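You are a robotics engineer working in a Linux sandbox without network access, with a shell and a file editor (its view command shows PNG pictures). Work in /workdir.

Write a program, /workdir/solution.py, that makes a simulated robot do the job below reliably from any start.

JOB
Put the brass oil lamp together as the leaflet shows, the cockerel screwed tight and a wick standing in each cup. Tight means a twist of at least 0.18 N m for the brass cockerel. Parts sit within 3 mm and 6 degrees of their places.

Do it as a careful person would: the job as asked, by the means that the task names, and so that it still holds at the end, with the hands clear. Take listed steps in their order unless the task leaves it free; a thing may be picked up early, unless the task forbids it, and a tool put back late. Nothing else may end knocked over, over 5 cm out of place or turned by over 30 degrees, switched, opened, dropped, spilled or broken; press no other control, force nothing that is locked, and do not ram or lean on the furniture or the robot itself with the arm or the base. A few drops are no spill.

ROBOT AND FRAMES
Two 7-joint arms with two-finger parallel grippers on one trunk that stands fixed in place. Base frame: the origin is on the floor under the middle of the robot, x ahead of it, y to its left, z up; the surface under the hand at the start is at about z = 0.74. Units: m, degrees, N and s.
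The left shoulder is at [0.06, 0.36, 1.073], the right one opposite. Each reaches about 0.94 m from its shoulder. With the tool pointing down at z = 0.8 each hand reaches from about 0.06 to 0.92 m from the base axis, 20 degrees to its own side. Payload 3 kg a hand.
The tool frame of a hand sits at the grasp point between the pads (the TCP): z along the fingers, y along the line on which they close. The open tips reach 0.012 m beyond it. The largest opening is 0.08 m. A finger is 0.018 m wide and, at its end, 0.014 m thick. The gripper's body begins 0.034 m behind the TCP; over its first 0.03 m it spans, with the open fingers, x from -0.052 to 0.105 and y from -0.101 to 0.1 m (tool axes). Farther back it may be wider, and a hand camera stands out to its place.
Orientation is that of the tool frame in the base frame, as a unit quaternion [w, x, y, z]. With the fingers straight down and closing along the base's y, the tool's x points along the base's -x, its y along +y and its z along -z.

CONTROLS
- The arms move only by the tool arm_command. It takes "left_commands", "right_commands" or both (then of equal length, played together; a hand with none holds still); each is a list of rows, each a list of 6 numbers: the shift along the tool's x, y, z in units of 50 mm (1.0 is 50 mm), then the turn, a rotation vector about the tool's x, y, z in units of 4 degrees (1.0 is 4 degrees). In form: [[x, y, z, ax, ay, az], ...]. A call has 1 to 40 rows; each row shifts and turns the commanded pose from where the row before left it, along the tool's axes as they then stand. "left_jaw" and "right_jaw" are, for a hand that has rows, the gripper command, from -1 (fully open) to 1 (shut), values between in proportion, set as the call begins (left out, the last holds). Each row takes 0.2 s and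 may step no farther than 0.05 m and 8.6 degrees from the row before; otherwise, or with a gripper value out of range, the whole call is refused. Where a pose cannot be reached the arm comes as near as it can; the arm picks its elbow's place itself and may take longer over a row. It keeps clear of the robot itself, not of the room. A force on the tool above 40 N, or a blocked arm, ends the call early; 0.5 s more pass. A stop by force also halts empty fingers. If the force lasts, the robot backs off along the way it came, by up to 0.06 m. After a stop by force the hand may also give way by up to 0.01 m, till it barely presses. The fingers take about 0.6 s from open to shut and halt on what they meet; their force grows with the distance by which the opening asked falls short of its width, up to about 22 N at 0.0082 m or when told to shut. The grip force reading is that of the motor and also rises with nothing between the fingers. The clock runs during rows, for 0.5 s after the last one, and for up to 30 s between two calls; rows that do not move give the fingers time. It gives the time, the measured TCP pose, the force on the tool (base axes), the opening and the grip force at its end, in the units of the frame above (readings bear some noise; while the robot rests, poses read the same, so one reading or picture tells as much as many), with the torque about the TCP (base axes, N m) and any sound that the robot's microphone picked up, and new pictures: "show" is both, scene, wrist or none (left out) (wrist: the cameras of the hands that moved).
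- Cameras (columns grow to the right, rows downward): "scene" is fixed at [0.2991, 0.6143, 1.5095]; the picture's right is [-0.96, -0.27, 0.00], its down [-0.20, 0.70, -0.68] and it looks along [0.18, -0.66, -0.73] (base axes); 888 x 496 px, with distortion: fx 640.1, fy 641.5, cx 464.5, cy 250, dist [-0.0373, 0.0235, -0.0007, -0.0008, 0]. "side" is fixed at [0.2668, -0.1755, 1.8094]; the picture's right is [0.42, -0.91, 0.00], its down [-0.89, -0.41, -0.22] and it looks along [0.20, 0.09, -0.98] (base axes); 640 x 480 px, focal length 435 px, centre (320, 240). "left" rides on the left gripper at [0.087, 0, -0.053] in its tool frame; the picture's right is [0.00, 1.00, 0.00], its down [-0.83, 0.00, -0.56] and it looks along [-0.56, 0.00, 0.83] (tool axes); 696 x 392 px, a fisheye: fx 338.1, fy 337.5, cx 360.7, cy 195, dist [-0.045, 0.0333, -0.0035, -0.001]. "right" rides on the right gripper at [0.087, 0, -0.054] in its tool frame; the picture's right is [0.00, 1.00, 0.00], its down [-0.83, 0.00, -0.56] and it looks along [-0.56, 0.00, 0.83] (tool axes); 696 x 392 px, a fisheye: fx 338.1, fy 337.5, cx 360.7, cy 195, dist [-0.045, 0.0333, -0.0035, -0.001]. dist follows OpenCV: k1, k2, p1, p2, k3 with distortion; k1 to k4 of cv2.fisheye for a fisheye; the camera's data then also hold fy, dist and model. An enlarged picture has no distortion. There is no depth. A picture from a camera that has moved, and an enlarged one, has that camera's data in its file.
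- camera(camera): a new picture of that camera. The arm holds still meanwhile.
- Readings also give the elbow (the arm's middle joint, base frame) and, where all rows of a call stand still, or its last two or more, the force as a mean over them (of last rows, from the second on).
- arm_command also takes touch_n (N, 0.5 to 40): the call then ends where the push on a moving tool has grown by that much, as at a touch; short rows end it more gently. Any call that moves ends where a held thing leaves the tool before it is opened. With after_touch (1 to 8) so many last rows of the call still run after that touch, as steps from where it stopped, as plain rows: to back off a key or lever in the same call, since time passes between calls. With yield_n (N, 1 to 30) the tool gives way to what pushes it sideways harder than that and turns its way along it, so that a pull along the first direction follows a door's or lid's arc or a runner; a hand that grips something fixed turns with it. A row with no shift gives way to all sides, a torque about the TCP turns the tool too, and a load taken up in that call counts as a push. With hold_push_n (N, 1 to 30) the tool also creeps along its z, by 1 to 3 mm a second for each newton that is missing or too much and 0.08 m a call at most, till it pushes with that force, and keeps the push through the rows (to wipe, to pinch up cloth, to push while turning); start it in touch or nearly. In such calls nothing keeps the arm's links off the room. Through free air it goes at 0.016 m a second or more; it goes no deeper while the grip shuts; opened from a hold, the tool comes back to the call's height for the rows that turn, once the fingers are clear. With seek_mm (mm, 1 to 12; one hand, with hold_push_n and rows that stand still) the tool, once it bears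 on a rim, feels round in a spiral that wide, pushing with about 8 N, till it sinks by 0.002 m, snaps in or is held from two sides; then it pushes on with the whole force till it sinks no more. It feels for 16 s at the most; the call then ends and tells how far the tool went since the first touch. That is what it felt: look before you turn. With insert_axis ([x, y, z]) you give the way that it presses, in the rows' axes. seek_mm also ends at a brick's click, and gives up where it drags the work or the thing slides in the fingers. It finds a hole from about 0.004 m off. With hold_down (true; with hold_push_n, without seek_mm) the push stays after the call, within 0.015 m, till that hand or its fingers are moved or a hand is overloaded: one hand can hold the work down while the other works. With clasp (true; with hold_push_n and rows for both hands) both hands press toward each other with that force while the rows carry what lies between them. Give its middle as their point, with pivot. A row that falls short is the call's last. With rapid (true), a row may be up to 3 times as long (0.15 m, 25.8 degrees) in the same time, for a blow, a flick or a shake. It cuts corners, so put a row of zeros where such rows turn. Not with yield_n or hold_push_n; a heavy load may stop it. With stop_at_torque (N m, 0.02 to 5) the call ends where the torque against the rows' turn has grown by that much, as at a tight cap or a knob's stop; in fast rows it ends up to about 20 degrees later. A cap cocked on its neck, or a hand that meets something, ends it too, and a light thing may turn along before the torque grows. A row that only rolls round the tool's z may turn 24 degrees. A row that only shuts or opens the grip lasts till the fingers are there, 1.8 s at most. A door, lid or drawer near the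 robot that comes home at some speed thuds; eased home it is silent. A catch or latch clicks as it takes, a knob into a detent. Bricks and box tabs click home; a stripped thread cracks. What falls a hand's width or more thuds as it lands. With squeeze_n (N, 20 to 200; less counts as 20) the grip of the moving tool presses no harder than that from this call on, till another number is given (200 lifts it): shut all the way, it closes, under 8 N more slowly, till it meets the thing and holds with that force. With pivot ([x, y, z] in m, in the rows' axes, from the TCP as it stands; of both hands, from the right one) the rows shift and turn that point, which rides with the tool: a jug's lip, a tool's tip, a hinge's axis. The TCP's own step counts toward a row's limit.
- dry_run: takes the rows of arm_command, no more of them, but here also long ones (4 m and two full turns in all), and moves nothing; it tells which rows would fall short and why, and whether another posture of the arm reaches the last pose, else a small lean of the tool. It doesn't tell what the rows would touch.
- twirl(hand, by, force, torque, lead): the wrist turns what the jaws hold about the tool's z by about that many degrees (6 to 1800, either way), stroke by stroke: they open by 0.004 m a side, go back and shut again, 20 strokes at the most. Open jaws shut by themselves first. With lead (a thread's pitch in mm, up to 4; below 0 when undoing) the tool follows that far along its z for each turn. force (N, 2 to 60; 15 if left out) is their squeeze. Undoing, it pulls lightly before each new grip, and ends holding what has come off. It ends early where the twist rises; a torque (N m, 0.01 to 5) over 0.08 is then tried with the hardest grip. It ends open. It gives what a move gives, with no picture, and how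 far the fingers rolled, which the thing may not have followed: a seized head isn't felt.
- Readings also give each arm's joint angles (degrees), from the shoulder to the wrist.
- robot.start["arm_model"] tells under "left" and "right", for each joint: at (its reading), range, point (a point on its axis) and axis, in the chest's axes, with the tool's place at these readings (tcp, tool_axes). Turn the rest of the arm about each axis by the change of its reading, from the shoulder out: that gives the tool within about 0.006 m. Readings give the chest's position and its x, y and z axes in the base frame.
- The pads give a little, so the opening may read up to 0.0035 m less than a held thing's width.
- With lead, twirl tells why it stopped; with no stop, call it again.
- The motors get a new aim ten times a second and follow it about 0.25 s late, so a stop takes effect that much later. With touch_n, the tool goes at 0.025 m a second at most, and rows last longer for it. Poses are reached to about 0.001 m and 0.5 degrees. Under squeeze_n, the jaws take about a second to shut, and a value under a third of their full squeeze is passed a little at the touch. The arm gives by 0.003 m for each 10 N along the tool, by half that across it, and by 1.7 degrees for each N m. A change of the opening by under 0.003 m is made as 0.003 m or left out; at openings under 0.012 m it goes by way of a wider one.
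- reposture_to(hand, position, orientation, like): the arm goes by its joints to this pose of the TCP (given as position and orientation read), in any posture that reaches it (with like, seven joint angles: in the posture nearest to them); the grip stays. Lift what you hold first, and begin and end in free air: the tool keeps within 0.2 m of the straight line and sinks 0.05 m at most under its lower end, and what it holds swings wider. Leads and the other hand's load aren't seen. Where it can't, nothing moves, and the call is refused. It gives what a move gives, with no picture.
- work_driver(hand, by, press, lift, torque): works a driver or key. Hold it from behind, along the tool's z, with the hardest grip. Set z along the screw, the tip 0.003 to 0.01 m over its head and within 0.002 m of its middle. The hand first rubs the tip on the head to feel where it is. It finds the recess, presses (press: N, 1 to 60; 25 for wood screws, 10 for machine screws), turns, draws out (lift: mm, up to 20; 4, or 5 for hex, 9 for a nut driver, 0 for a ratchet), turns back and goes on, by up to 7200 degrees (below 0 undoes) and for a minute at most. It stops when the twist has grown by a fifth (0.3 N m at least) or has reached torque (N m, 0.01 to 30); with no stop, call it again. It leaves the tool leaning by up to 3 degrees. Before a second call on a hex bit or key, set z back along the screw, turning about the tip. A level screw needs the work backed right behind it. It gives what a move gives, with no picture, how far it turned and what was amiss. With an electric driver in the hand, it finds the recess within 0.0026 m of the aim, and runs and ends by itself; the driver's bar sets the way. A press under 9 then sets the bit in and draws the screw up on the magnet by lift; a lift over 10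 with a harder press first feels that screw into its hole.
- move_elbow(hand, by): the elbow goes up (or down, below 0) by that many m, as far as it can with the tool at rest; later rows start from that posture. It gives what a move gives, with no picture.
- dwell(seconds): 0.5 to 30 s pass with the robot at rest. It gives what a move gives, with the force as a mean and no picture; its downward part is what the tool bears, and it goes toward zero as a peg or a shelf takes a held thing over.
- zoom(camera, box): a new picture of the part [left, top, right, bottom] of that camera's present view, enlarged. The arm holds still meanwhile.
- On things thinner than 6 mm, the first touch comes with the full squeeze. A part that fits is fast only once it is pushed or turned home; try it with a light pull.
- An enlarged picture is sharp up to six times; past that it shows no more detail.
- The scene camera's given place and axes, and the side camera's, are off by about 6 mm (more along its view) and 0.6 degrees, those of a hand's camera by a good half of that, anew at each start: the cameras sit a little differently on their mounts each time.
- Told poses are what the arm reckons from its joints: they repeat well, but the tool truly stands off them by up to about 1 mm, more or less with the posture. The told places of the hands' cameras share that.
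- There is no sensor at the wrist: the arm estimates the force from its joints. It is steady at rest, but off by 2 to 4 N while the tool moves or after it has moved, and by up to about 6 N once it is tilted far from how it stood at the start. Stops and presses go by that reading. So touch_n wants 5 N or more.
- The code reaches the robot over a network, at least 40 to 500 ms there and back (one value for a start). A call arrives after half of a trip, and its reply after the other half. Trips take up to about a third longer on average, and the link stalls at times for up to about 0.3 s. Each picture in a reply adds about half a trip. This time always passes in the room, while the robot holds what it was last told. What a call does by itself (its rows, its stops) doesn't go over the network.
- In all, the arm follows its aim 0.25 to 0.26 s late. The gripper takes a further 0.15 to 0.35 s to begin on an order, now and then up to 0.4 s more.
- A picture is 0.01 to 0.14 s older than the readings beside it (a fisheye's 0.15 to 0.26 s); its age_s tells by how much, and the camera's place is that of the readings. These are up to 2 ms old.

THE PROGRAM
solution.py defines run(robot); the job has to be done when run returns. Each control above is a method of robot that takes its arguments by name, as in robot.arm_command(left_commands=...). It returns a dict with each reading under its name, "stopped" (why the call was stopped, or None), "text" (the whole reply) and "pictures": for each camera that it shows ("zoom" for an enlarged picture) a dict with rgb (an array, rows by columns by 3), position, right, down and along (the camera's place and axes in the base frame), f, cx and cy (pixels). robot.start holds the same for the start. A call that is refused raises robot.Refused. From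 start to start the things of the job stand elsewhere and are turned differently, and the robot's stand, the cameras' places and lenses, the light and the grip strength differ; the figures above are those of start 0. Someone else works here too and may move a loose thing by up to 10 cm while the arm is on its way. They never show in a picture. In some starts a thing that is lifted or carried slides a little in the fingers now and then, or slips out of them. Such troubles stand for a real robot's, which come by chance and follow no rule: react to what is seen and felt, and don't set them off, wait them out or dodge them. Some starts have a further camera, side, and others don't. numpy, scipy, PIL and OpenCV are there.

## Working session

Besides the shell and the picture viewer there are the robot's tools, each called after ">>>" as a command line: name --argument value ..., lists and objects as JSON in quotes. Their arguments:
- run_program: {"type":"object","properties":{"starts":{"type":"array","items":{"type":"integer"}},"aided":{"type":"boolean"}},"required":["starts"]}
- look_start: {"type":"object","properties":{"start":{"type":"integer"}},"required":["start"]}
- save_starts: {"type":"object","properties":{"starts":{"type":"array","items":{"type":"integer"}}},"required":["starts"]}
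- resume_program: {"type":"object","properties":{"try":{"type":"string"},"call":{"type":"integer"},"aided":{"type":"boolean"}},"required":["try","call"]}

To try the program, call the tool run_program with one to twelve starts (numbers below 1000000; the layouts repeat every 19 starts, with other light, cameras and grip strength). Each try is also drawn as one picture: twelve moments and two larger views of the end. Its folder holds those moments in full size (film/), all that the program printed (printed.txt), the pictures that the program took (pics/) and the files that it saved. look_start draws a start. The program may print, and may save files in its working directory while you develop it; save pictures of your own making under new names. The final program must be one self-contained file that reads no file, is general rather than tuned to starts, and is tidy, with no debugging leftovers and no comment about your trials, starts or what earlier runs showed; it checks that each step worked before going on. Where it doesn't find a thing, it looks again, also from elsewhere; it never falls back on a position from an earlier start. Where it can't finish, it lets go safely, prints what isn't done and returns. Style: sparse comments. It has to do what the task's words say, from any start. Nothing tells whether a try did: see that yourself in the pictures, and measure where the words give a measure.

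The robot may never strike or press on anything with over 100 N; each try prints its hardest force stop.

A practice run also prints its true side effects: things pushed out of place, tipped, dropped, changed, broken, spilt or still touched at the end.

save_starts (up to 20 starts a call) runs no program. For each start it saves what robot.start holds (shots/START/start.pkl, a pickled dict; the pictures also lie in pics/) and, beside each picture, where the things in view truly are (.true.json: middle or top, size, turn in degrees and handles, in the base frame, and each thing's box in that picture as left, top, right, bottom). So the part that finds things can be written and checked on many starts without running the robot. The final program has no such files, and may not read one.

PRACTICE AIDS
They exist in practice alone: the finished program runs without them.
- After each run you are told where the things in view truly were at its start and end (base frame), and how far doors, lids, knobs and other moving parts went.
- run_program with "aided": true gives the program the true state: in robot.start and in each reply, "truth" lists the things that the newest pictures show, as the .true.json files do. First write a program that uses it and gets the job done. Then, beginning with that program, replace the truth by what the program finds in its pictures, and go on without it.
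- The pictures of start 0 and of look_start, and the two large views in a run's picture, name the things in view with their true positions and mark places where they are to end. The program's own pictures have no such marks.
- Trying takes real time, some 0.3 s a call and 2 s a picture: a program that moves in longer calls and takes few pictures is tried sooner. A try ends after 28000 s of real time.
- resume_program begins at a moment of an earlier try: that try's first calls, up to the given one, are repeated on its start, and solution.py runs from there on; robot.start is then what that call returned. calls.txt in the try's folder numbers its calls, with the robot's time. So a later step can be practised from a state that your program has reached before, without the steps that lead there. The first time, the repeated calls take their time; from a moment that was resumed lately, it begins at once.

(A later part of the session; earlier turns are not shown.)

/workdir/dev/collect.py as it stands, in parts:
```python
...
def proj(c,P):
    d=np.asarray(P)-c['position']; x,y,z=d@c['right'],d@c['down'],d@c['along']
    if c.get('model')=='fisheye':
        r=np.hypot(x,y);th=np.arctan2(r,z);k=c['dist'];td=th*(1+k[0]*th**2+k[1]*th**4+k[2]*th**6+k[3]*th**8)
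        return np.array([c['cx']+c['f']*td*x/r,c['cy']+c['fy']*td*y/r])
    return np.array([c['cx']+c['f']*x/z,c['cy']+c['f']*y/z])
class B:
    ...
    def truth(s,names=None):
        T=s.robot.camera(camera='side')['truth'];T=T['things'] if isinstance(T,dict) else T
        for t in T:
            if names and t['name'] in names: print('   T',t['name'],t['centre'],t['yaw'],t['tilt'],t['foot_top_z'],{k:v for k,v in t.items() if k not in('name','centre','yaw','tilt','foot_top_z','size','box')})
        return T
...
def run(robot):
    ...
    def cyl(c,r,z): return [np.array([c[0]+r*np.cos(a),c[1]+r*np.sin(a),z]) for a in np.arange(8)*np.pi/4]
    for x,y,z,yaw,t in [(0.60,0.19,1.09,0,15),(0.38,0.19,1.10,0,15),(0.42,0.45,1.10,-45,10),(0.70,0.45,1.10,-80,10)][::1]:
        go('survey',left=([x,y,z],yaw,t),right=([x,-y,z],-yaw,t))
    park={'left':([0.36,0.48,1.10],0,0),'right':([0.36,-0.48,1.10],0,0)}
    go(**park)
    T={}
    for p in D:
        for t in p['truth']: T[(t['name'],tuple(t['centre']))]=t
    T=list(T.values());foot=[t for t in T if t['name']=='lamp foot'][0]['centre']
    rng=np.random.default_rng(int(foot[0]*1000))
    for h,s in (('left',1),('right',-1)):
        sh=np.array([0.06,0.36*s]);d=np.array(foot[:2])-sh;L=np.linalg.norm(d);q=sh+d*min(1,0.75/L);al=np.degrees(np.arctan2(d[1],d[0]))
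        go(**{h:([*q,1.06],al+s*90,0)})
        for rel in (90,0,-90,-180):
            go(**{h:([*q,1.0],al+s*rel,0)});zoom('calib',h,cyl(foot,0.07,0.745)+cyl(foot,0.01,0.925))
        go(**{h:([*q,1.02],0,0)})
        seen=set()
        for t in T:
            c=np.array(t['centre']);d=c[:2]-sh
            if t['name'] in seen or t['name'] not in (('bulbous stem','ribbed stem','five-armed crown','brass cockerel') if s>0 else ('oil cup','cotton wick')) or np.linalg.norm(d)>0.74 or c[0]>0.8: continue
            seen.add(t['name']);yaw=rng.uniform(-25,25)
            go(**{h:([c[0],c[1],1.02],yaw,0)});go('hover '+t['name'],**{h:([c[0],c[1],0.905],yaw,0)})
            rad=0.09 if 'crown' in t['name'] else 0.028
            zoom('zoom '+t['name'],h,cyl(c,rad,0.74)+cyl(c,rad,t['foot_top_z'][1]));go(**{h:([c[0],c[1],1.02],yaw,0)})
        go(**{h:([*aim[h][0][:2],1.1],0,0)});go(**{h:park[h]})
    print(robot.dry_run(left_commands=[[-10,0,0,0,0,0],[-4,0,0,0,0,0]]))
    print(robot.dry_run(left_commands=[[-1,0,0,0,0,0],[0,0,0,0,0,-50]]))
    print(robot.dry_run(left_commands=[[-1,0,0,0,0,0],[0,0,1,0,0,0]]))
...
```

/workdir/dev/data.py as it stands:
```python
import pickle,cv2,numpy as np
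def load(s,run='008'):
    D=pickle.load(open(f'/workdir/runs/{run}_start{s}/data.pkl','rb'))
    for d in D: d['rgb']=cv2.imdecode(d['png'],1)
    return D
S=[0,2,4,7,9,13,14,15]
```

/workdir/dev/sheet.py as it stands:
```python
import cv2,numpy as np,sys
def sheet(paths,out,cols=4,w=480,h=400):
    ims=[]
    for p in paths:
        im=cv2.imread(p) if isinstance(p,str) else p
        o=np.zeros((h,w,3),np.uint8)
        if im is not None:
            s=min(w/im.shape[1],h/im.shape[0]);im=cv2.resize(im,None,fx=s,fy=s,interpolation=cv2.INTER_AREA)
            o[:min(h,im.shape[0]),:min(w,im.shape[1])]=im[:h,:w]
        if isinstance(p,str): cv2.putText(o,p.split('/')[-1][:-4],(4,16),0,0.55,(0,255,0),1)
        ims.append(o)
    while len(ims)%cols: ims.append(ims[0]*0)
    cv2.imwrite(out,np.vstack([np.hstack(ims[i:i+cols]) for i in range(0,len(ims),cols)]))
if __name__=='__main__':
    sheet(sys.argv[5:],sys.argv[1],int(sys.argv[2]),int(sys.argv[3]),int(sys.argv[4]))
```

View /workdir/dev/a.jpg

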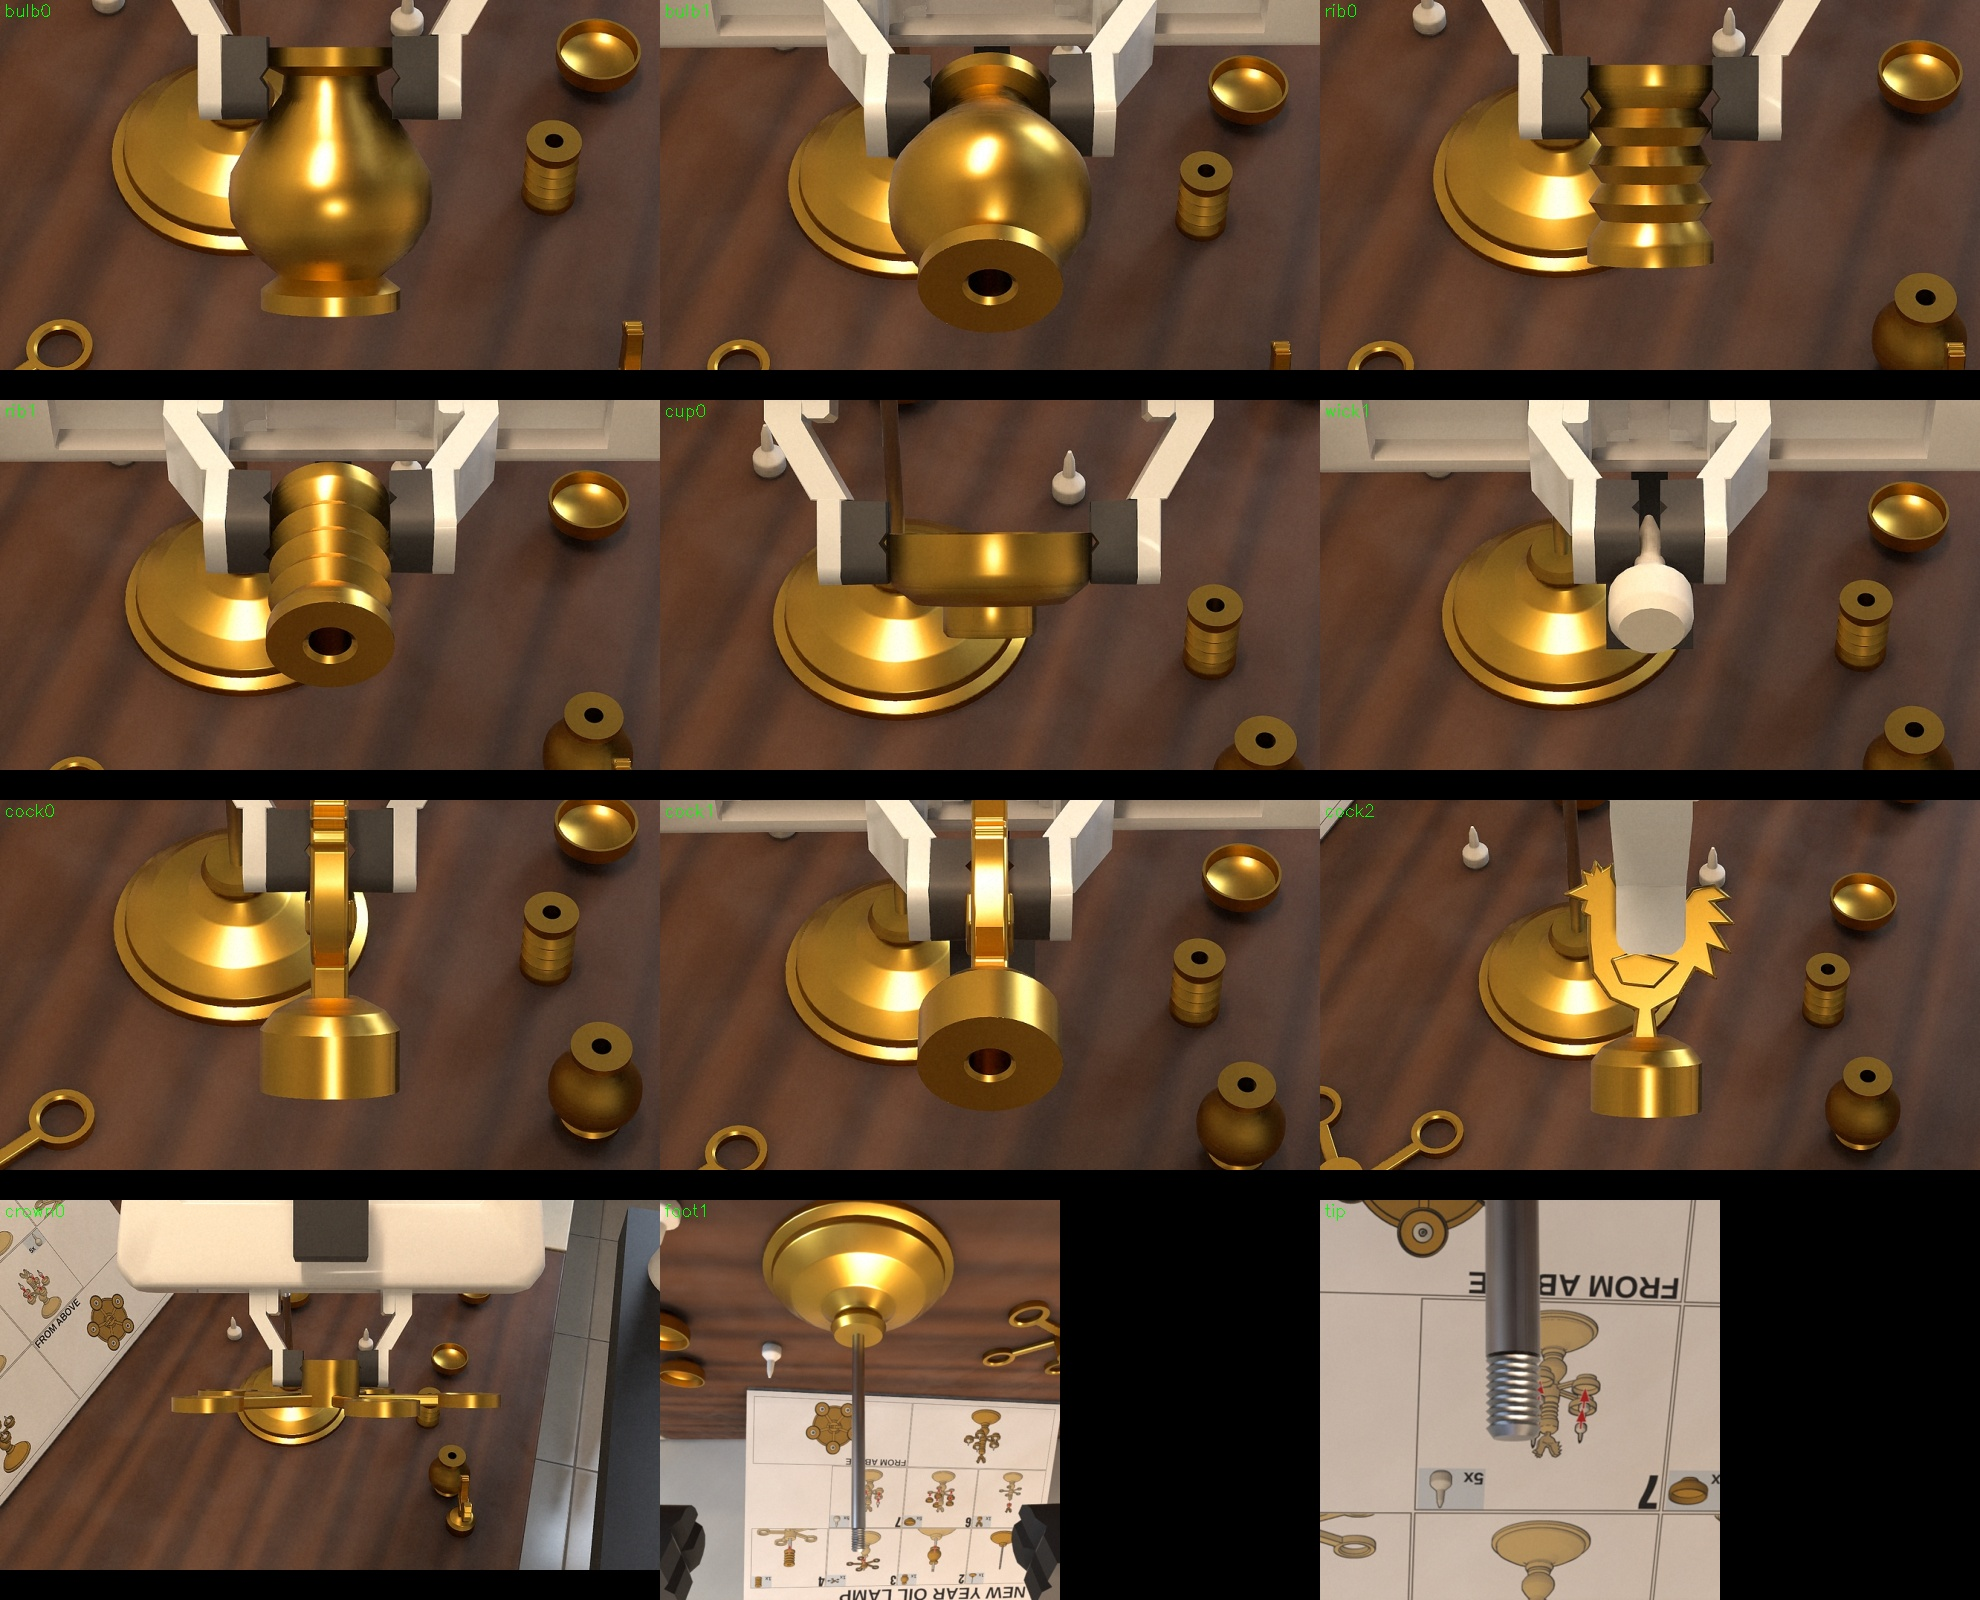

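```bash
cd /workdir; python3 - <<'E'
import cv2,numpy as np,pickle
Z=pickle.load(open('runs/003_start0/zooms.pkl','rb'))
def grid(name,cx,by,s,box):
    im=cv2.imread(f'runs/003_start0/{name}.png');k=12/s
    M=np.array([[k,0,330-k*cx],[0,k,860-k*by]]);o=cv2.warpAffine(im,M,(660,900),flags=cv2.INTER_CUBIC)
    g=o.copy()
    for x in range(-25,26,5): cv2.line(g,(330+12*x,0),(330+12*x,900),(255,255,0),1);cv2.putText(o,str(x),(320+12*x,890),0,0.45,(255,255,255),1);cv2.putText(g,str(x),(320+12*x,890),0,0.45,(255,255,255),1)
    for z in range(0,71,5): cv2.line(g,(0,860-12*z),(660,860-12*z),(255,255,0),1);cv2.putText(o,str(z),(2,858-12*z),0,0.45,(255,255,255),1);cv2.putText(g,str(z),(2,858-12*z),0,0.45,(255,255,255),1)
    return cv2.addWeighted(o,0.7,g,0.3,0)
for n in ('bulb0','cock2','rib0','cup0','wick0'): 
    p=Z[n];print(n,p['rgb'].shape,p['f']/np.linalg.norm(np.array(p['position'])-p['r']['left_position'])/1000,p['r']['left_position'])
k=888/660
S=lambda n:Z[n]['f']/((np.array(Z[n]['r']['left_position'])-Z[n]['position'])@Z[n]['along'])/1000
ims=[grid('bulb0',330.5*k,315*k,S('bulb0'),0),grid('cock2',326*k,315*k,S('cock2'),0),grid('rib0',331*k,265*k,S('rib0'),0),grid('cup0',328*k,237*k,S('cup0'),0),grid('wick0',330*k,235*k,S('wick0'),0),grid('cock0',330*k,297*k,S('cock0'),0)]
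cv2.imwrite('dev/a.jpg',np.vstack([np.hstack(ims[:3]),np.hstack(ims[3:])[380:]]))
E
```

```text
bulb0 (498, 888, 3) 6.263925621420303 [0.376, 0.3361, 1.2028]
cock2 (498, 888, 3) 4.969060486737875 [0.3759, 0.3372, 1.2037]
rib0 (498, 888, 3) 6.2779682293456265 [0.3763, 0.3366, 1.2033]
cup0 (498, 888, 3) 6.288041541278168 [0.3763, 0.3374, 1.2035]
wick0 (498, 888, 3) 6.229940834039074 [0.3754, 0.3367, 1.2038]
```

View /workdir/dev/a.jpg

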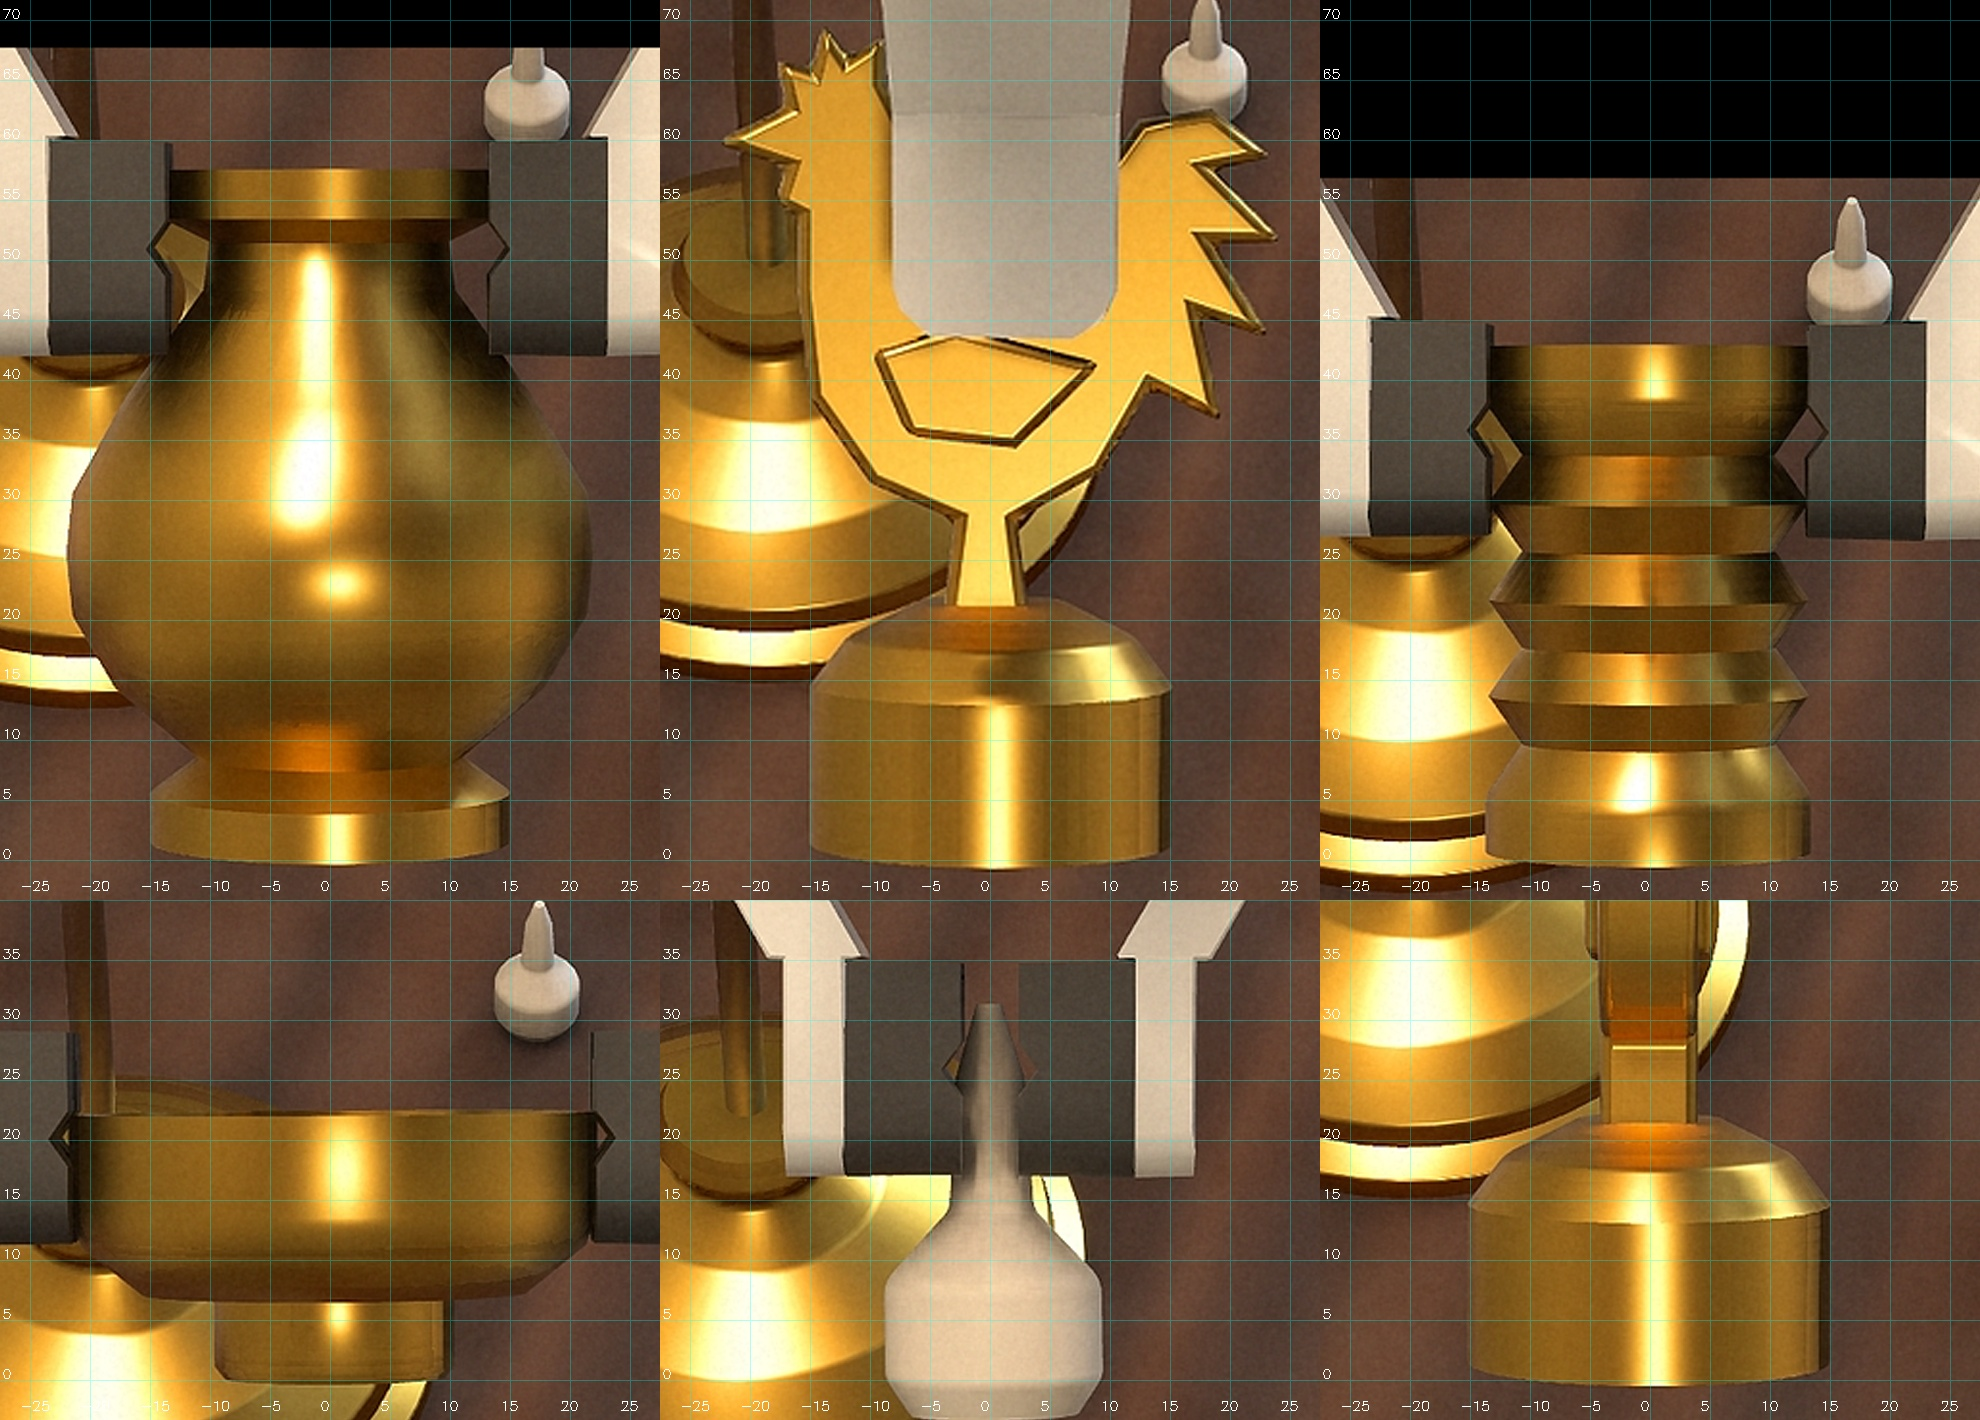

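```bash
mkdir -p /workdir/src; cd /workdir/src; cat > a_geom.py <<'E'
"""Puts the brass oil lamp together: stems, crown, cockerel, five cups and five wicks."""
import itertools
from dataclasses import dataclass, field

import cv2
import numpy as np
from scipy import ndimage
from scipy.spatial.transform import Rotation

TABLE = 0.74
UP = np.array([0.0, 0.0, 1.0])
HANDS = ("left", "right")


# ---------------------------------------------------------------- frames

def frame(at=(0, 0, 0), **turns):
    """A 4x4 pose; turns are in degrees about the named axes, outermost first."""
    pose = np.eye(4)
    if turns:
        angles = list(turns.values())
        pose[:3, :3] = Rotation.from_euler("".join(turns).upper(), angles if angles[1:] else angles[0],
                                           degrees=True).as_matrix()
    pose[:3, 3] = at
    return pose


def twist(six):
    pose = frame(six[:3])
    pose[:3, :3] = cv2.Rodrigues(np.array(six[3:], float))[0]
    return pose


def shifted(pose, by):
    moved = pose.copy()
    moved[:3, 3] += by
    return moved


def carry(pose, points):
    return np.asarray(points) @ pose[:3, :3].T + pose[:3, 3]


inv = np.linalg.inv
norm = np.linalg.norm


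def unit(v):
    return v / np.maximum(norm(v, axis=-1, keepdims=True), 1e-12)


def wrap(degrees, period=360):
    return (degrees + period / 2) % period - period / 2


def bearing(v):
    return float(np.degrees(np.arctan2(v[1], v[0])))


def toward(degrees):
    return np.array([np.cos(np.radians(degrees)), np.sin(np.radians(degrees)), 0.0])


def apart(a, b):
    return float(norm(a[:2, 3] - b[:2, 3]))


def lean(pose):
    return float(np.degrees(np.arccos(np.clip(pose[2, 2], -1, 1))))


E
cat > b_shapes.py <<'E'
# ---------------------------------------------------------------- shapes

class Piece:
    """A solid made from an anticlockwise polygon (mm); corners sharper than `crease` show as edges."""
    CELL = 0.00025

    def __init__(self, polygon, crease=25):
        self.corners = np.array(polygon, float) / 1000
        self.sides = np.roll(self.corners, -1, 0) - self.corners
        self.normals = unit(self.sides[:, ::-1] * [1, -1])
        self.sharp = (self.normals * np.roll(self.normals, 1, 0)).sum(1) < np.cos(np.radians(crease))

    def fill(self, corners):
        self.origin = corners.min(0) - 0.001
        cells = np.round((corners - self.origin) / self.CELL).astype(np.int32)
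        grid = np.zeros(cells.max(0)[::-1] + 4, np.uint8)
        self.grid = cv2.erode(cv2.fillPoly(grid, [cells], 1), np.ones((5, 5), np.uint8)) > 0

    def covers(self, a, b):
        col = np.clip((a - self.origin[0]) / self.CELL + 0.5, 0, self.grid.shape[1] - 1).astype(int)
        row = np.clip((b - self.origin[1]) / self.CELL + 0.5, 0, self.grid.shape[0] - 1).astype(int)
        return self.grid[row, col]

    def hides(self, points, eye):
        way = unit(eye - points)
        along = ((self.middle - points) * way).sum(1)
        chord = self.radius ** 2 - ((self.middle - points) ** 2).sum(1) + along ** 2
        half = np.sqrt(np.maximum(chord, 0))
        near = (chord > 0) & (along + half > 0)
        steps = np.linspace(np.maximum(along - half, 0)[near], (along + half)[near], 16 + int(self.radius / 0.0009)).T
        hidden = np.zeros(len(points), bool)
        hidden[near] = self.holds(points[near, None] + steps[..., None] * way[near, None]).any(1)
        return hidden


def dotted(a, b, spacing=0.0012):
    count = int(np.clip(norm(b - a) / spacing, 1, 40))
    return a + (np.arange(count)[:, None] + 0.5) / count * (b - a), np.tile(unit(b - a), (count, 1))


class Round(Piece):
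    """The polygon, as (radius, height), turned about z."""

    def __init__(self, polygon, crease=25):
        super().__init__(polygon, crease)
        r, z = self.corners.T
        self.fill(np.c_[np.where(r > 0, r, -0.002), z])
        self.middle = UP * (z.min() + z.max()) / 2
        self.radius = np.hypot(r, z - self.middle[2]).max()
        turn = np.linspace(0, 2 * np.pi, 20, endpoint=False)
        rims = [np.c_[a * np.cos(turn), a * np.sin(turn), b + 0 * turn] for a, b in self.corners]
        self.facets = [np.vstack([rims[i - 1], rims[i]]) for i in range(len(r)) if r[i - 1] + r[i] > 0]

    def holds(self, p):
        return self.covers(np.hypot(p[..., 0], p[..., 1]), p[..., 2])

    def edges(self, eye):
        out, azimuth = np.hypot(*eye[:2]) + 1e-9, np.arctan2(eye[1], eye[0])
        for i, (r, z) in enumerate(self.corners):
            if r > 0:
                turn = np.linspace(0, 2 * np.pi, int(np.clip(r / 0.0002, 16, 110)), endpoint=False)
                sight = np.c_[out * np.cos(turn - azimuth) - r, eye[2] - z + 0 * turn]
                before, after = sight @ self.normals[i - 1] > 0, sight @ self.normals[i] > 0
                turn = turn[(before != after) | (self.sharp[i] & after)]
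                cos, sin = np.cos(turn), np.sin(turn)
                yield np.c_[r * cos, r * sin, z + 0 * turn], np.c_[-sin, cos, 0 * turn]
            (nr, nz), (dr, dz) = self.normals[i], self.sides[i]
            if r + dr > 0 and abs(nr * r - nz * (eye[2] - z)) < abs(nr) * out:
                spread = np.arccos((nr * r - nz * (eye[2] - z)) / (nr * out))
                for way in (toward(np.degrees(azimuth + spread)), toward(np.degrees(azimuth - spread))):
                    yield dotted(r * way + z * UP, (r + dr) * way + (z + dz) * UP)


class Slab(Piece):
    """The polygon, as (x, z), drawn out along y."""

    def __init__(self, polygon, thickness, crease=25):
        super().__init__(polygon, crease)
        self.fill(self.corners)
        self.half = np.array([0, thickness / 2000, 0])
        self.flat = np.insert(self.corners, 1, 0, axis=1)
        self.middle = (self.flat.min(0) + self.flat.max(0)) / 2
        self.radius = norm(self.flat + self.half - self.middle, axis=1).max()
        self.facets = [self.flat + self.half, self.flat - self.half]
        self.facets += [np.array([a + self.half, b + self.half, b - self.half, a - self.half])
                        for a, b in zip(self.flat, np.roll(self.flat, 1, 0))]

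    def holds(self, p):
        return (np.abs(p[..., 1]) < self.half[1] - 0.0004) & self.covers(p[..., 0], p[..., 2])

    def edges(self, eye):
        facing = ((eye[[0, 2]] - self.corners) * self.normals).sum(1) > 0
        for i, (a, b) in enumerate(zip(self.flat, np.roll(self.flat, -1, 0))):
            for side in (self.half, -self.half):
                if facing[i] or (eye - side) @ side > 0:
                    yield dotted(a + side, b + side)
            if facing[i] != facing[i - 1] or (facing[i] and self.sharp[i]):
                yield dotted(a + self.half, a - self.half)


def placed(shape, pose):
    """A shape is a list of (piece, pose)."""
    return [(piece, pose @ own) for piece, own in shape]


def visible_edges(shape, eye, screens=()):
    """Points and directions of the shape's edges that neither it nor the screens hide from the eye."""
    points, ways = [], []
    for piece, pose in shape:
        for p, w in piece.edges(carry(inv(pose), eye)):
            points.append(carry(pose, p))
            ways.append(w @ pose[:3, :3].T)
    points, ways = np.vstack(points), np.vstack(ways)
    for piece, pose in [*shape, *screens]:
        back = inv(pose)
        shown = ~piece.hides(carry(back, points), carry(back, eye))
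        points, ways = points[shown], ways[shown]
    return points, ways


RING_RADIUS = 0.065
RINGS = [frame(z=72 * i) @ frame((RING_RADIUS, 0, 0)) for i in range(5)]
RING = Round([(10.3, 0), (14.3, 0), (14.3, 6), (10.3, 6)])
SPOKE = Slab([(13, 0), (51, 0), (51, 6), (13, 6)], 7)
COCKEREL_PLATE = [
    (3.3, 20), (2.3, 27.5), (8.5, 31), (13, 38.5), (19.2, 36), (17.5, 44.5), (23, 43), (18.3, 50.5), (24, 50.7),
    (19, 57), (23.3, 57.7), (19, 61.7), (12.5, 60.8), (8, 54), (4, 48), (-3, 47), (-7.5, 52), (-9, 62), (-8.7, 67.3),
    (-11.8, 65.2), (-13.5, 68.3), (-15, 64.3), (-17.6, 65), (-16.5, 61.8), (-22.2, 59), (-16.3, 57), (-17.2, 54),
    (-15.6, 53), (-15.3, 45), (-14.7, 37.5), (-10, 30.7), (-2.5, 27.5), (-3.5, 20)]


def whole(*pieces):
    return [(piece, frame()) for piece in pieces]


SHAPES = {
    "foot": whole(Round([(0, 0), (66, 0), (66, 5), (60, 6), (60, 10), (40, 20), (20, 33), (11, 40), (11, 43),
                         (14, 46), (14, 50), (0, 50)]),
                  Round([(0, 50), (4, 50), (4, 180.5), (2.8, 182), (0, 182)])),
    "bulbous stem": whole(Round([(4.4, 0), (15, 0), (15, 4), (11, 7.5), (16, 11), (20, 16), (22, 22), (21.5, 28),
                                 (18, 35), (13.5, 42), (10.3, 47), (10, 50), (13.5, 52), (13.5, 56), (4.4, 56)])),
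    "crown": whole(Round([(4.4, 0), (13.5, 0), (13.5, 22), (4.4, 22)]))
    + [(RING, ring) for ring in RINGS] + [(SPOKE, frame(z=72 * i)) for i in range(5)],
    "ribbed stem": whole(Round([(4.4, 0), (13.5, 0), (13.5, 4), (10.5, 8.5), (13.2, 12.5), (10.5, 16.5), (13.2, 20.5),
                                (10.5, 24.5), (13.2, 28.5), (10.5, 32.5), (13.5, 38), (13.5, 42), (4.4, 42)], 40)),
    "cockerel": whole(Round([(0, 0), (15, 0), (15, 13.3), (12, 17.5), (4, 21), (0, 21)]), Slab(COCKEREL_PLATE, 8)),
    "cup": whole(Round([(0, 0), (9.7, 0), (9.7, 7), (16, 7), (21.5, 11.5), (22, 15), (22, 22), (20, 22), (19.5, 15),
                        (12, 11), (0, 11)], 50)),
    "wick": whole(Round([(0, 0), (6, 0), (9, 3), (9, 10.5), (7, 13.5), (3.2, 17), (2.4, 21), (2.4, 28), (1, 34),
                         (0, 34)], 100)),
}


E
cat > c_vision.py <<'E'
# ---------------------------------------------------------------- pictures

class View:
    """A picture with its lens; `told` is the camera's pose as reported, `mount` the correction found for it."""

    def __init__(self, picture, mount=None):
        self.rgb = picture["rgb"]
        self.focal = np.array([picture["f"], picture.get("fy", picture["f"])])
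        self.centre = np.array([picture["cx"], picture["cy"]], float)
        self.fisheye = picture["dist"] if picture.get("model") == "fisheye" else None
        self.told = frame(picture["position"])
        self.told[:3, :3] = np.array([picture["right"], picture["down"], picture["along"]]).T
        self.mount = np.zeros(6) if mount is None else mount
        self._slopes = None

    @property
    def pose(self):
        return self.told @ twist(self.mount)

    def lens(self, p):
        depth = np.maximum(p[..., 2:], 1e-3)
        if self.fisheye is None:
            return self.centre + self.focal * p[..., :2] / depth
        off = norm(p[..., :2], axis=-1, keepdims=True) + 1e-9
        angle = np.arctan2(off, depth)
        bent = angle * (1 + sum(k * angle ** (2 * i + 2) for i, k in enumerate(self.fisheye)))
        return self.centre + self.focal * p[..., :2] * bent / off

    def pixels(self, points):
        return self.lens(carry(inv(self.pose), points))

    def on_level(self, pixels, z):
        flat = (np.array(pixels, float) - self.centre) / self.focal
        if self.fisheye is not None:
            flat = cv2.fisheye.undistortPoints(flat.reshape(-1, 1, 2), np.eye(3), np.array(self.fisheye))
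        rays = np.insert(flat.reshape(-1, 2), 2, 1, axis=1) @ self.pose[:3, :3].T
        return self.pose[:3, 3] + rays * (z - self.pose[2, 3]) / np.minimum(rays[:, 2:], -1e-3)

    def shows(self, pixels, border=4):
        return ((pixels > border) & (pixels < np.array(self.rgb.shape[1::-1]) - 1 - border)).all(-1)

    @property
    def slopes(self):
        """Per pixel: how clearly an edge runs there (0 to 1), as a vector at twice its angle, and its steepness."""
        if self._slopes is None:
            image = cv2.GaussianBlur(np.sqrt(self.rgb.astype(np.float32) + 4), (0, 0), 1.3)
            dx, dy = (cv2.Sobel(image, -1, i, 1 - i, scale=1 / 8) for i in (1, 0))
            cos, sin = (dx * dx - dy * dy).sum(2), 2 * (dx * dy).sum(2)
            power = np.hypot(cos, sin)
            clear = 1 / (power + max(12 * np.median(power), 0.01))
            self._slopes = np.dstack([cos * clear, sin * clear, np.sqrt(power)])
        return self._slopes


def sample(image, pixels):
    spots = pixels.reshape(-1, pixels.shape[-2], 2).astype(np.float32)
    return cv2.remap(image, spots, None, cv2.INTER_LINEAR).reshape(*pixels.shape[:-1], *image.shape[2:])


def doubled(normals):
    return np.stack([normals[..., 0] ** 2 - normals[..., 1] ** 2, 2 * normals[..., 0] * normals[..., 1]], -1)


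class Match:
    """A shape's edges laid over one picture. `place(x)` is the shape's pose as the camera sees it."""

    def __init__(self, view, shape, place, screens=()):
        self.view, self.shape, self.place = view, shape, place
        self.screens = placed(screens, inv(view.pose))

    def lay(self, x):
        back = inv(self.place(x))
        points, ways = visible_edges(self.shape, back[:3, 3], placed(self.screens, back))
        pixels = self.pixels(x, points)
        along = unit(self.pixels(x, points + 1e-4 * ways) - pixels)
        shown = self.view.shows(pixels)
        self.points, self.normals = points[shown], along[shown, ::-1] * [1, -1]
        self.scale = self.view.focal[0] / 1000 / norm(carry(self.place(x), points.mean(0))) if len(points) else 1
        return len(self.points) >= 20

    def pixels(self, x, points=None):
        return self.view.lens(carry(self.place(x), self.points if points is None else points))

    def sweep(self, x, trials, blur_mm):
        """How well the edges lie for each of the trial values."""
        shrink = max(1.0, blur_mm * self.scale / 1.5)
        field = cv2.resize(self.view.slopes[..., :2], None, fx=1 / shrink, fy=1 / shrink, interpolation=cv2.INTER_AREA)
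        field = cv2.GaussianBlur(field, (0, 0), blur_mm * self.scale / shrink)
        every = max(1, len(self.points) // 250)
        pixels = np.array([self.pixels(trial, self.points[::every]) for trial in trials])
        return (sample(field, (pixels + 0.5) / shrink - 0.5) * doubled(self.normals[::every])).sum(2).mean(1)

    def nearest(self, x, reach):
        """For each point, how far along its normal the best edge lies (pixels), and how clear that edge is."""
        steps = np.arange(-int(reach) - 2, int(reach) + 3)
        seen = sample(self.view.slopes, self.pixels(x)[:, None] + steps[:, None] * self.normals[:, None])
        clear = (seen[..., :2] * doubled(self.normals)[:, None]).sum(2)[:, 1:-1]
        before, steep, after = seen[:, :-2, 2], seen[:, 1:-1, 2], seen[:, 2:, 2]
        clear = np.where((steep > before) & (steep >= after), np.maximum(clear, 0), 0)
        offsets = steps[1:-1] + (after - before) / np.maximum(2 * (2 * steep - before - after), 1e-6)
        best = np.arange(len(seen)), np.argmax(clear / (1 + (steps[1:-1] / reach) ** 2), 1)
        return np.where(clear[best] > 0, offsets[best], 0), clear[best]

    def score(self, x):
        tolerance = max(1.2, 0.3 * self.scale)
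        offsets, clear = self.nearest(x, 2 * tolerance)
        return float(np.mean((np.abs(offsets) < tolerance) * np.minimum(clear / 0.5, 1)))


def refine(matches, x, spread, reaches_mm=(1.5, 1.0, 0.7, 0.5, 0.4, 0.4)):
    """Least-squares fit of x to the matches; `spread` is how far each value may be expected to be from zero."""
    x, spread = np.array(x, float), np.array(spread, float)
    for i, reach_mm in enumerate(reaches_mm):
        if i % 3 == 0 and not all([match.lay(x) for match in matches]):
            return x, 0.0
        rows, misses, weights = [], [], []
        for match in matches:
            reach = max(2.0, reach_mm * match.scale)
            offsets, clear = match.nearest(x, reach)
            base = match.pixels(x)
            rows.append(np.array([((match.pixels(x + d) - base) * match.normals).sum(1)
                                  for d in np.diag(spread * 1e-3)]).T * 1e3 / reach)
            misses.append(offsets / reach)
            weights.append(clear ** 2)
        rows, misses, weights = np.vstack(rows), np.concatenate(misses), np.concatenate(weights)
        step = np.zeros(len(x))
        for _ in range(4):
            w = weights / (1 + (2.5 * (misses - rows @ step)) ** 2)
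            step = np.linalg.solve(rows.T * w @ rows + np.eye(len(x)), rows.T * w @ misses - x / spread)
        x += step * spread
    return x, min(match.score(x) for match in matches)


def locate(view, shape, pose_of, spread, search, screens=(), blur_mm=0.8):
    """Fits pose_of(x), starting from the best of a grid (`search`: a list of values for each of the first x)."""
    to_camera = inv(view.pose)
    match = Match(view, shape, lambda x: to_camera @ pose_of(x), screens)
    x = np.zeros(len(spread))
    if not match.lay(x):
        return pose_of(x), 0.0
    trials = np.array([[*values, *x[len(values):]] for values in itertools.product(*search)])
    x, score = refine([match], trials[np.argmax(match.sweep(x, trials, blur_mm))], spread)
    return pose_of(x), score


def span(half, step):
    return np.arange(-round(half / step), round(half / step) + 1) * step


E
cat > /workdir/dev/build.sh <<'E'
cd /workdir; cat src/[a-z]_*.py > ${1:-dev/lamp.py}
E
sh /workdir/dev/build.sh; cd /workdir/dev; cat > viz.py <<'E'
from lamp import *
def overlay(view,shape,pose,screens=(),im=None,txt=''):
    m=Match(view,shape,lambda x:inv(view.pose)@pose,screens)
    im=view.rgb[...,::-1].copy() if im is None else im
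    if m.lay(None):
        tol=max(1.2,0.3*m.scale);o,c=m.nearest(None,2*tol)
        for u,oo,cc in zip(m.pixels(None),o,c):
            cv2.circle(im,tuple(np.round(u*8).astype(int)),10,(0,255,0) if abs(oo)<tol and cc>.25 else (255,0,255),-1,cv2.LINE_AA,3)
    cv2.putText(im,txt,(5,25),0,0.8,(255,255,255),2)
    return im
NAME={'lamp foot':'foot','five-armed crown':'crown','brass cockerel':'cockerel','oil cup':'cup','cotton wick':'wick','bulbous stem':'bulbous stem','ribbed stem':'ribbed stem'}
def tpose(t):
    k=NAME[t['name']];p=np.array([*t['centre'][:2],t['foot_top_z'][0]]);y=t['yaw']
    if k=='crown': y+=90;p=p-0.0065*toward(y)
    return frame(p,z=y)
def target(d):
    name=d['tag'].split(' ',1)[1] if ' ' in d['tag'] else 'lamp foot';p=d['r'][d['cam']+'_position']
    return min((t for t in d['truth'] if t['name']==name),key=lambda t:np.hypot(t['centre'][0]-p[0],t['centre'][1]-p[1]))
E
python3 - <<'E'
from viz import *
from data import *
from sheet import sheet
import time
D=load(0);ims=[]
for d in D:
    if d['tag'].startswith('zoom') or (d['tag']=='calib' and len([1 for i in ims if 1])in(0,1,2)):
        t=target(d);k=NAME[t['name']];P=tpose(t);v=View(d);t0=time.time()
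        Q,s=locate(v,SHAPES[k],lambda x:shifted(P@frame(z=x[3]),[x[0],x[1],x[2]]),[.02,.02,.01,10],[span(.008,.001),span(.008,.001),span(.004,.002)])
        print(k,np.round((Q-P)[:3,3]*1000,1),round(s,2),round(time.time()-t0,2))
        ims.append(overlay(v,SHAPES[k],Q,txt=f'{k} {s:.2f}'))
sheet(ims,'a.jpg',3,660,660)
E
```

```text
foot [-4.  -7.7  3.9] 0.6 0.16
foot [-8.6  3.4  4.4] 0.54 0.12
foot [2.7 7.9 3.7] 0.59 0.12
bulbous stem [-8.8  1.1  5.8] 0.62 0.11
crown [-7.3 -2.1  0.7] 0.43 0.14
ribbed stem [-9.1 -1.   5.3] 0.89 0.12
cockerel [-8.2 -0.4  2.9] 0.47 0.14
cup [-1.8  2.1  0.5] 0.65 0.12
wick [-0.7  2.7 -1. ] 0.71 0.09
```

View /workdir/dev/a.jpg

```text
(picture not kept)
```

```bash
cd /workdir/dev; cat > cal.py <<'E'
from viz import *
from data import *
import pickle
def calib(ds,guess,shape=None):
    shape=shape or SHAPES['foot']
    views=[View(d) for d in ds];firsts=[]
    for v in views:
        Q,s=locate(v,shape,lambda x:shifted(guess,x),[.02,.02,.01],[span(.014,.002),span(.014,.002),span(.006,.003)],blur_mm=1.5);firsts.append(Q[:3,3])
    # linear start
    A=np.vstack([np.c_[np.eye(3)[:,:2],-v.told[:3,:3]] for v in views]);b=np.concatenate([f-guess[:3,3] for f in firsts])
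    x0=np.r_[np.linalg.solve(A.T@A+np.diag([0,0,.01,.01,.01]),A.T@b),0,0,0]
    ms=[Match(v,shape,lambda x,v=v:inv(v.told@twist(x[2:]))@shifted(guess,[x[0],x[1],0])) for v in views]
    x,s=refine(ms,x0,[.02,.02,.005,.005,.005,.008,.008,.008],(3,2,1.5,1,.7,.5,.4,.4,.4))
    return x,[m.score(x) for m in ms]
if __name__=='__main__':
    M={}
    for s in S:
        D=load(s)
        for h in HANDS:
            ds=[d for d in D if d['tag']=='calib' and d['cam']==h];g=tpose(target(ds[-1]))
            x,sc=calib(ds,g);M[s,h]=x[2:]
            print(s,h,np.round(x[:5]*1000,1),np.round(np.degrees(x[5:]),2),np.round(sc,2),[target(d)['centre'][:2] for d in ds[::3]])
    pickle.dump(M,open('mounts.pkl','wb'))
E
python3 cal.py
```

```text
0 left [-0.6 -0.1  0.3  4.3  7.6] [-0.08  0.3   0.21] [0.69 0.71 0.69 0.71] [[0.524, -0.005], [0.524, -0.005]]
0 right [-0.1 -0.8 -1.4  0.1 -0.1] [-0.38 -0.42 -0.19] [0.67 0.68 0.72 0.71] [[0.524, -0.005], [0.524, -0.005]]
2 left [ 0.  -0.7 -1.9 -2.7  2.6] [-0.08 -0.29 -0.19] [0.7  0.7  0.69 0.7 ] [[0.678, 0.056], [0.678, 0.056]]
2 right [-0.3 -0.5 -1.6 -2.9 -3.8] [-0.13 -0.21 -0.05] [0.7  0.68 0.67 0.7 ] [[0.678, 0.056], [0.678, 0.056]]
4 left [-0.1  0.2  0.1  0.4  4.9] [-0.24  0.07  0.09] [0.68 0.63 0.68 0.73] [[0.709, 0.116], [0.709, 0.116]]
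4 right [-0.   0.5  0.4  1.6 -4.9] [ 0.21 -0.26 -0.15] [0.65 0.59 0.64 0.66] [[0.709, 0.116], [0.709, 0.116]]
7 left [-0.1  0.3 -2.3 -0.2 -8.6] [-0.31 -0.12  0.33] [0.7  0.62 0.69 0.49] [[0.662, -0.006], [0.662, -0.006]]
7 right [-0.3 -0.2  0.6 -0.4 -1. ] [-0.36 -0.04  0.27] [0.62 0.66 0.68 0.63] [[0.662, -0.006], [0.662, -0.006]]
9 left [ 1.2  1.   1.7 -1.4  5.2] [-0.09  0.16 -0.03] [0.64 0.48 0.22 0.64] [[0.752, 0.021], [0.752, 0.021]]
9 right [0.7 0.1 5.3 0.1 5.2] [0.02 0.28 0.03] [0.66 0.62 0.7  0.08] [[0.752, 0.021], [0.752, 0.021]]
13 left [-3.5  4.1 -2.9 -0.9  1.6] [0.03 0.23 0.17] [0.1  0.21 0.65 0.13] [[0.598, -0.092], [0.595, -0.096]]
13 right [-0.7  0.2 -2.7 -1.6  0. ] [-0.4  -0.02 -0.02] [0.61 0.63 0.64 0.56] [[0.595, -0.096], [0.595, -0.096]]
14 left [ 0.   1.4 -1.5  0.1  1. ] [0.17 0.31 0.06] [0.65 0.69 0.71 0.72] [[0.561, 0.174], [0.561, 0.174]]
14 right [ 1.   0.4  1.  -0.4  3. ] [-0.31 -0.4  -0.06] [0.68 0.7  0.63 0.65] [[0.561, 0.174], [0.561, 0.174]]
15 left [ 0.4  0.3 -2.2  3.2 -0.9] [-0.11 -0.12  0.03] [0.7  0.62 0.66 0.73] [[0.603, 0.151], [0.603, 0.151]]
15 right [ 0.4  0.3  2.  -1.8 -3.9] [0.02 0.25 0.08] [0.63 0.57 0.69 0.63] [[0.603, 0.151], [0.603, 0.151]]
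```

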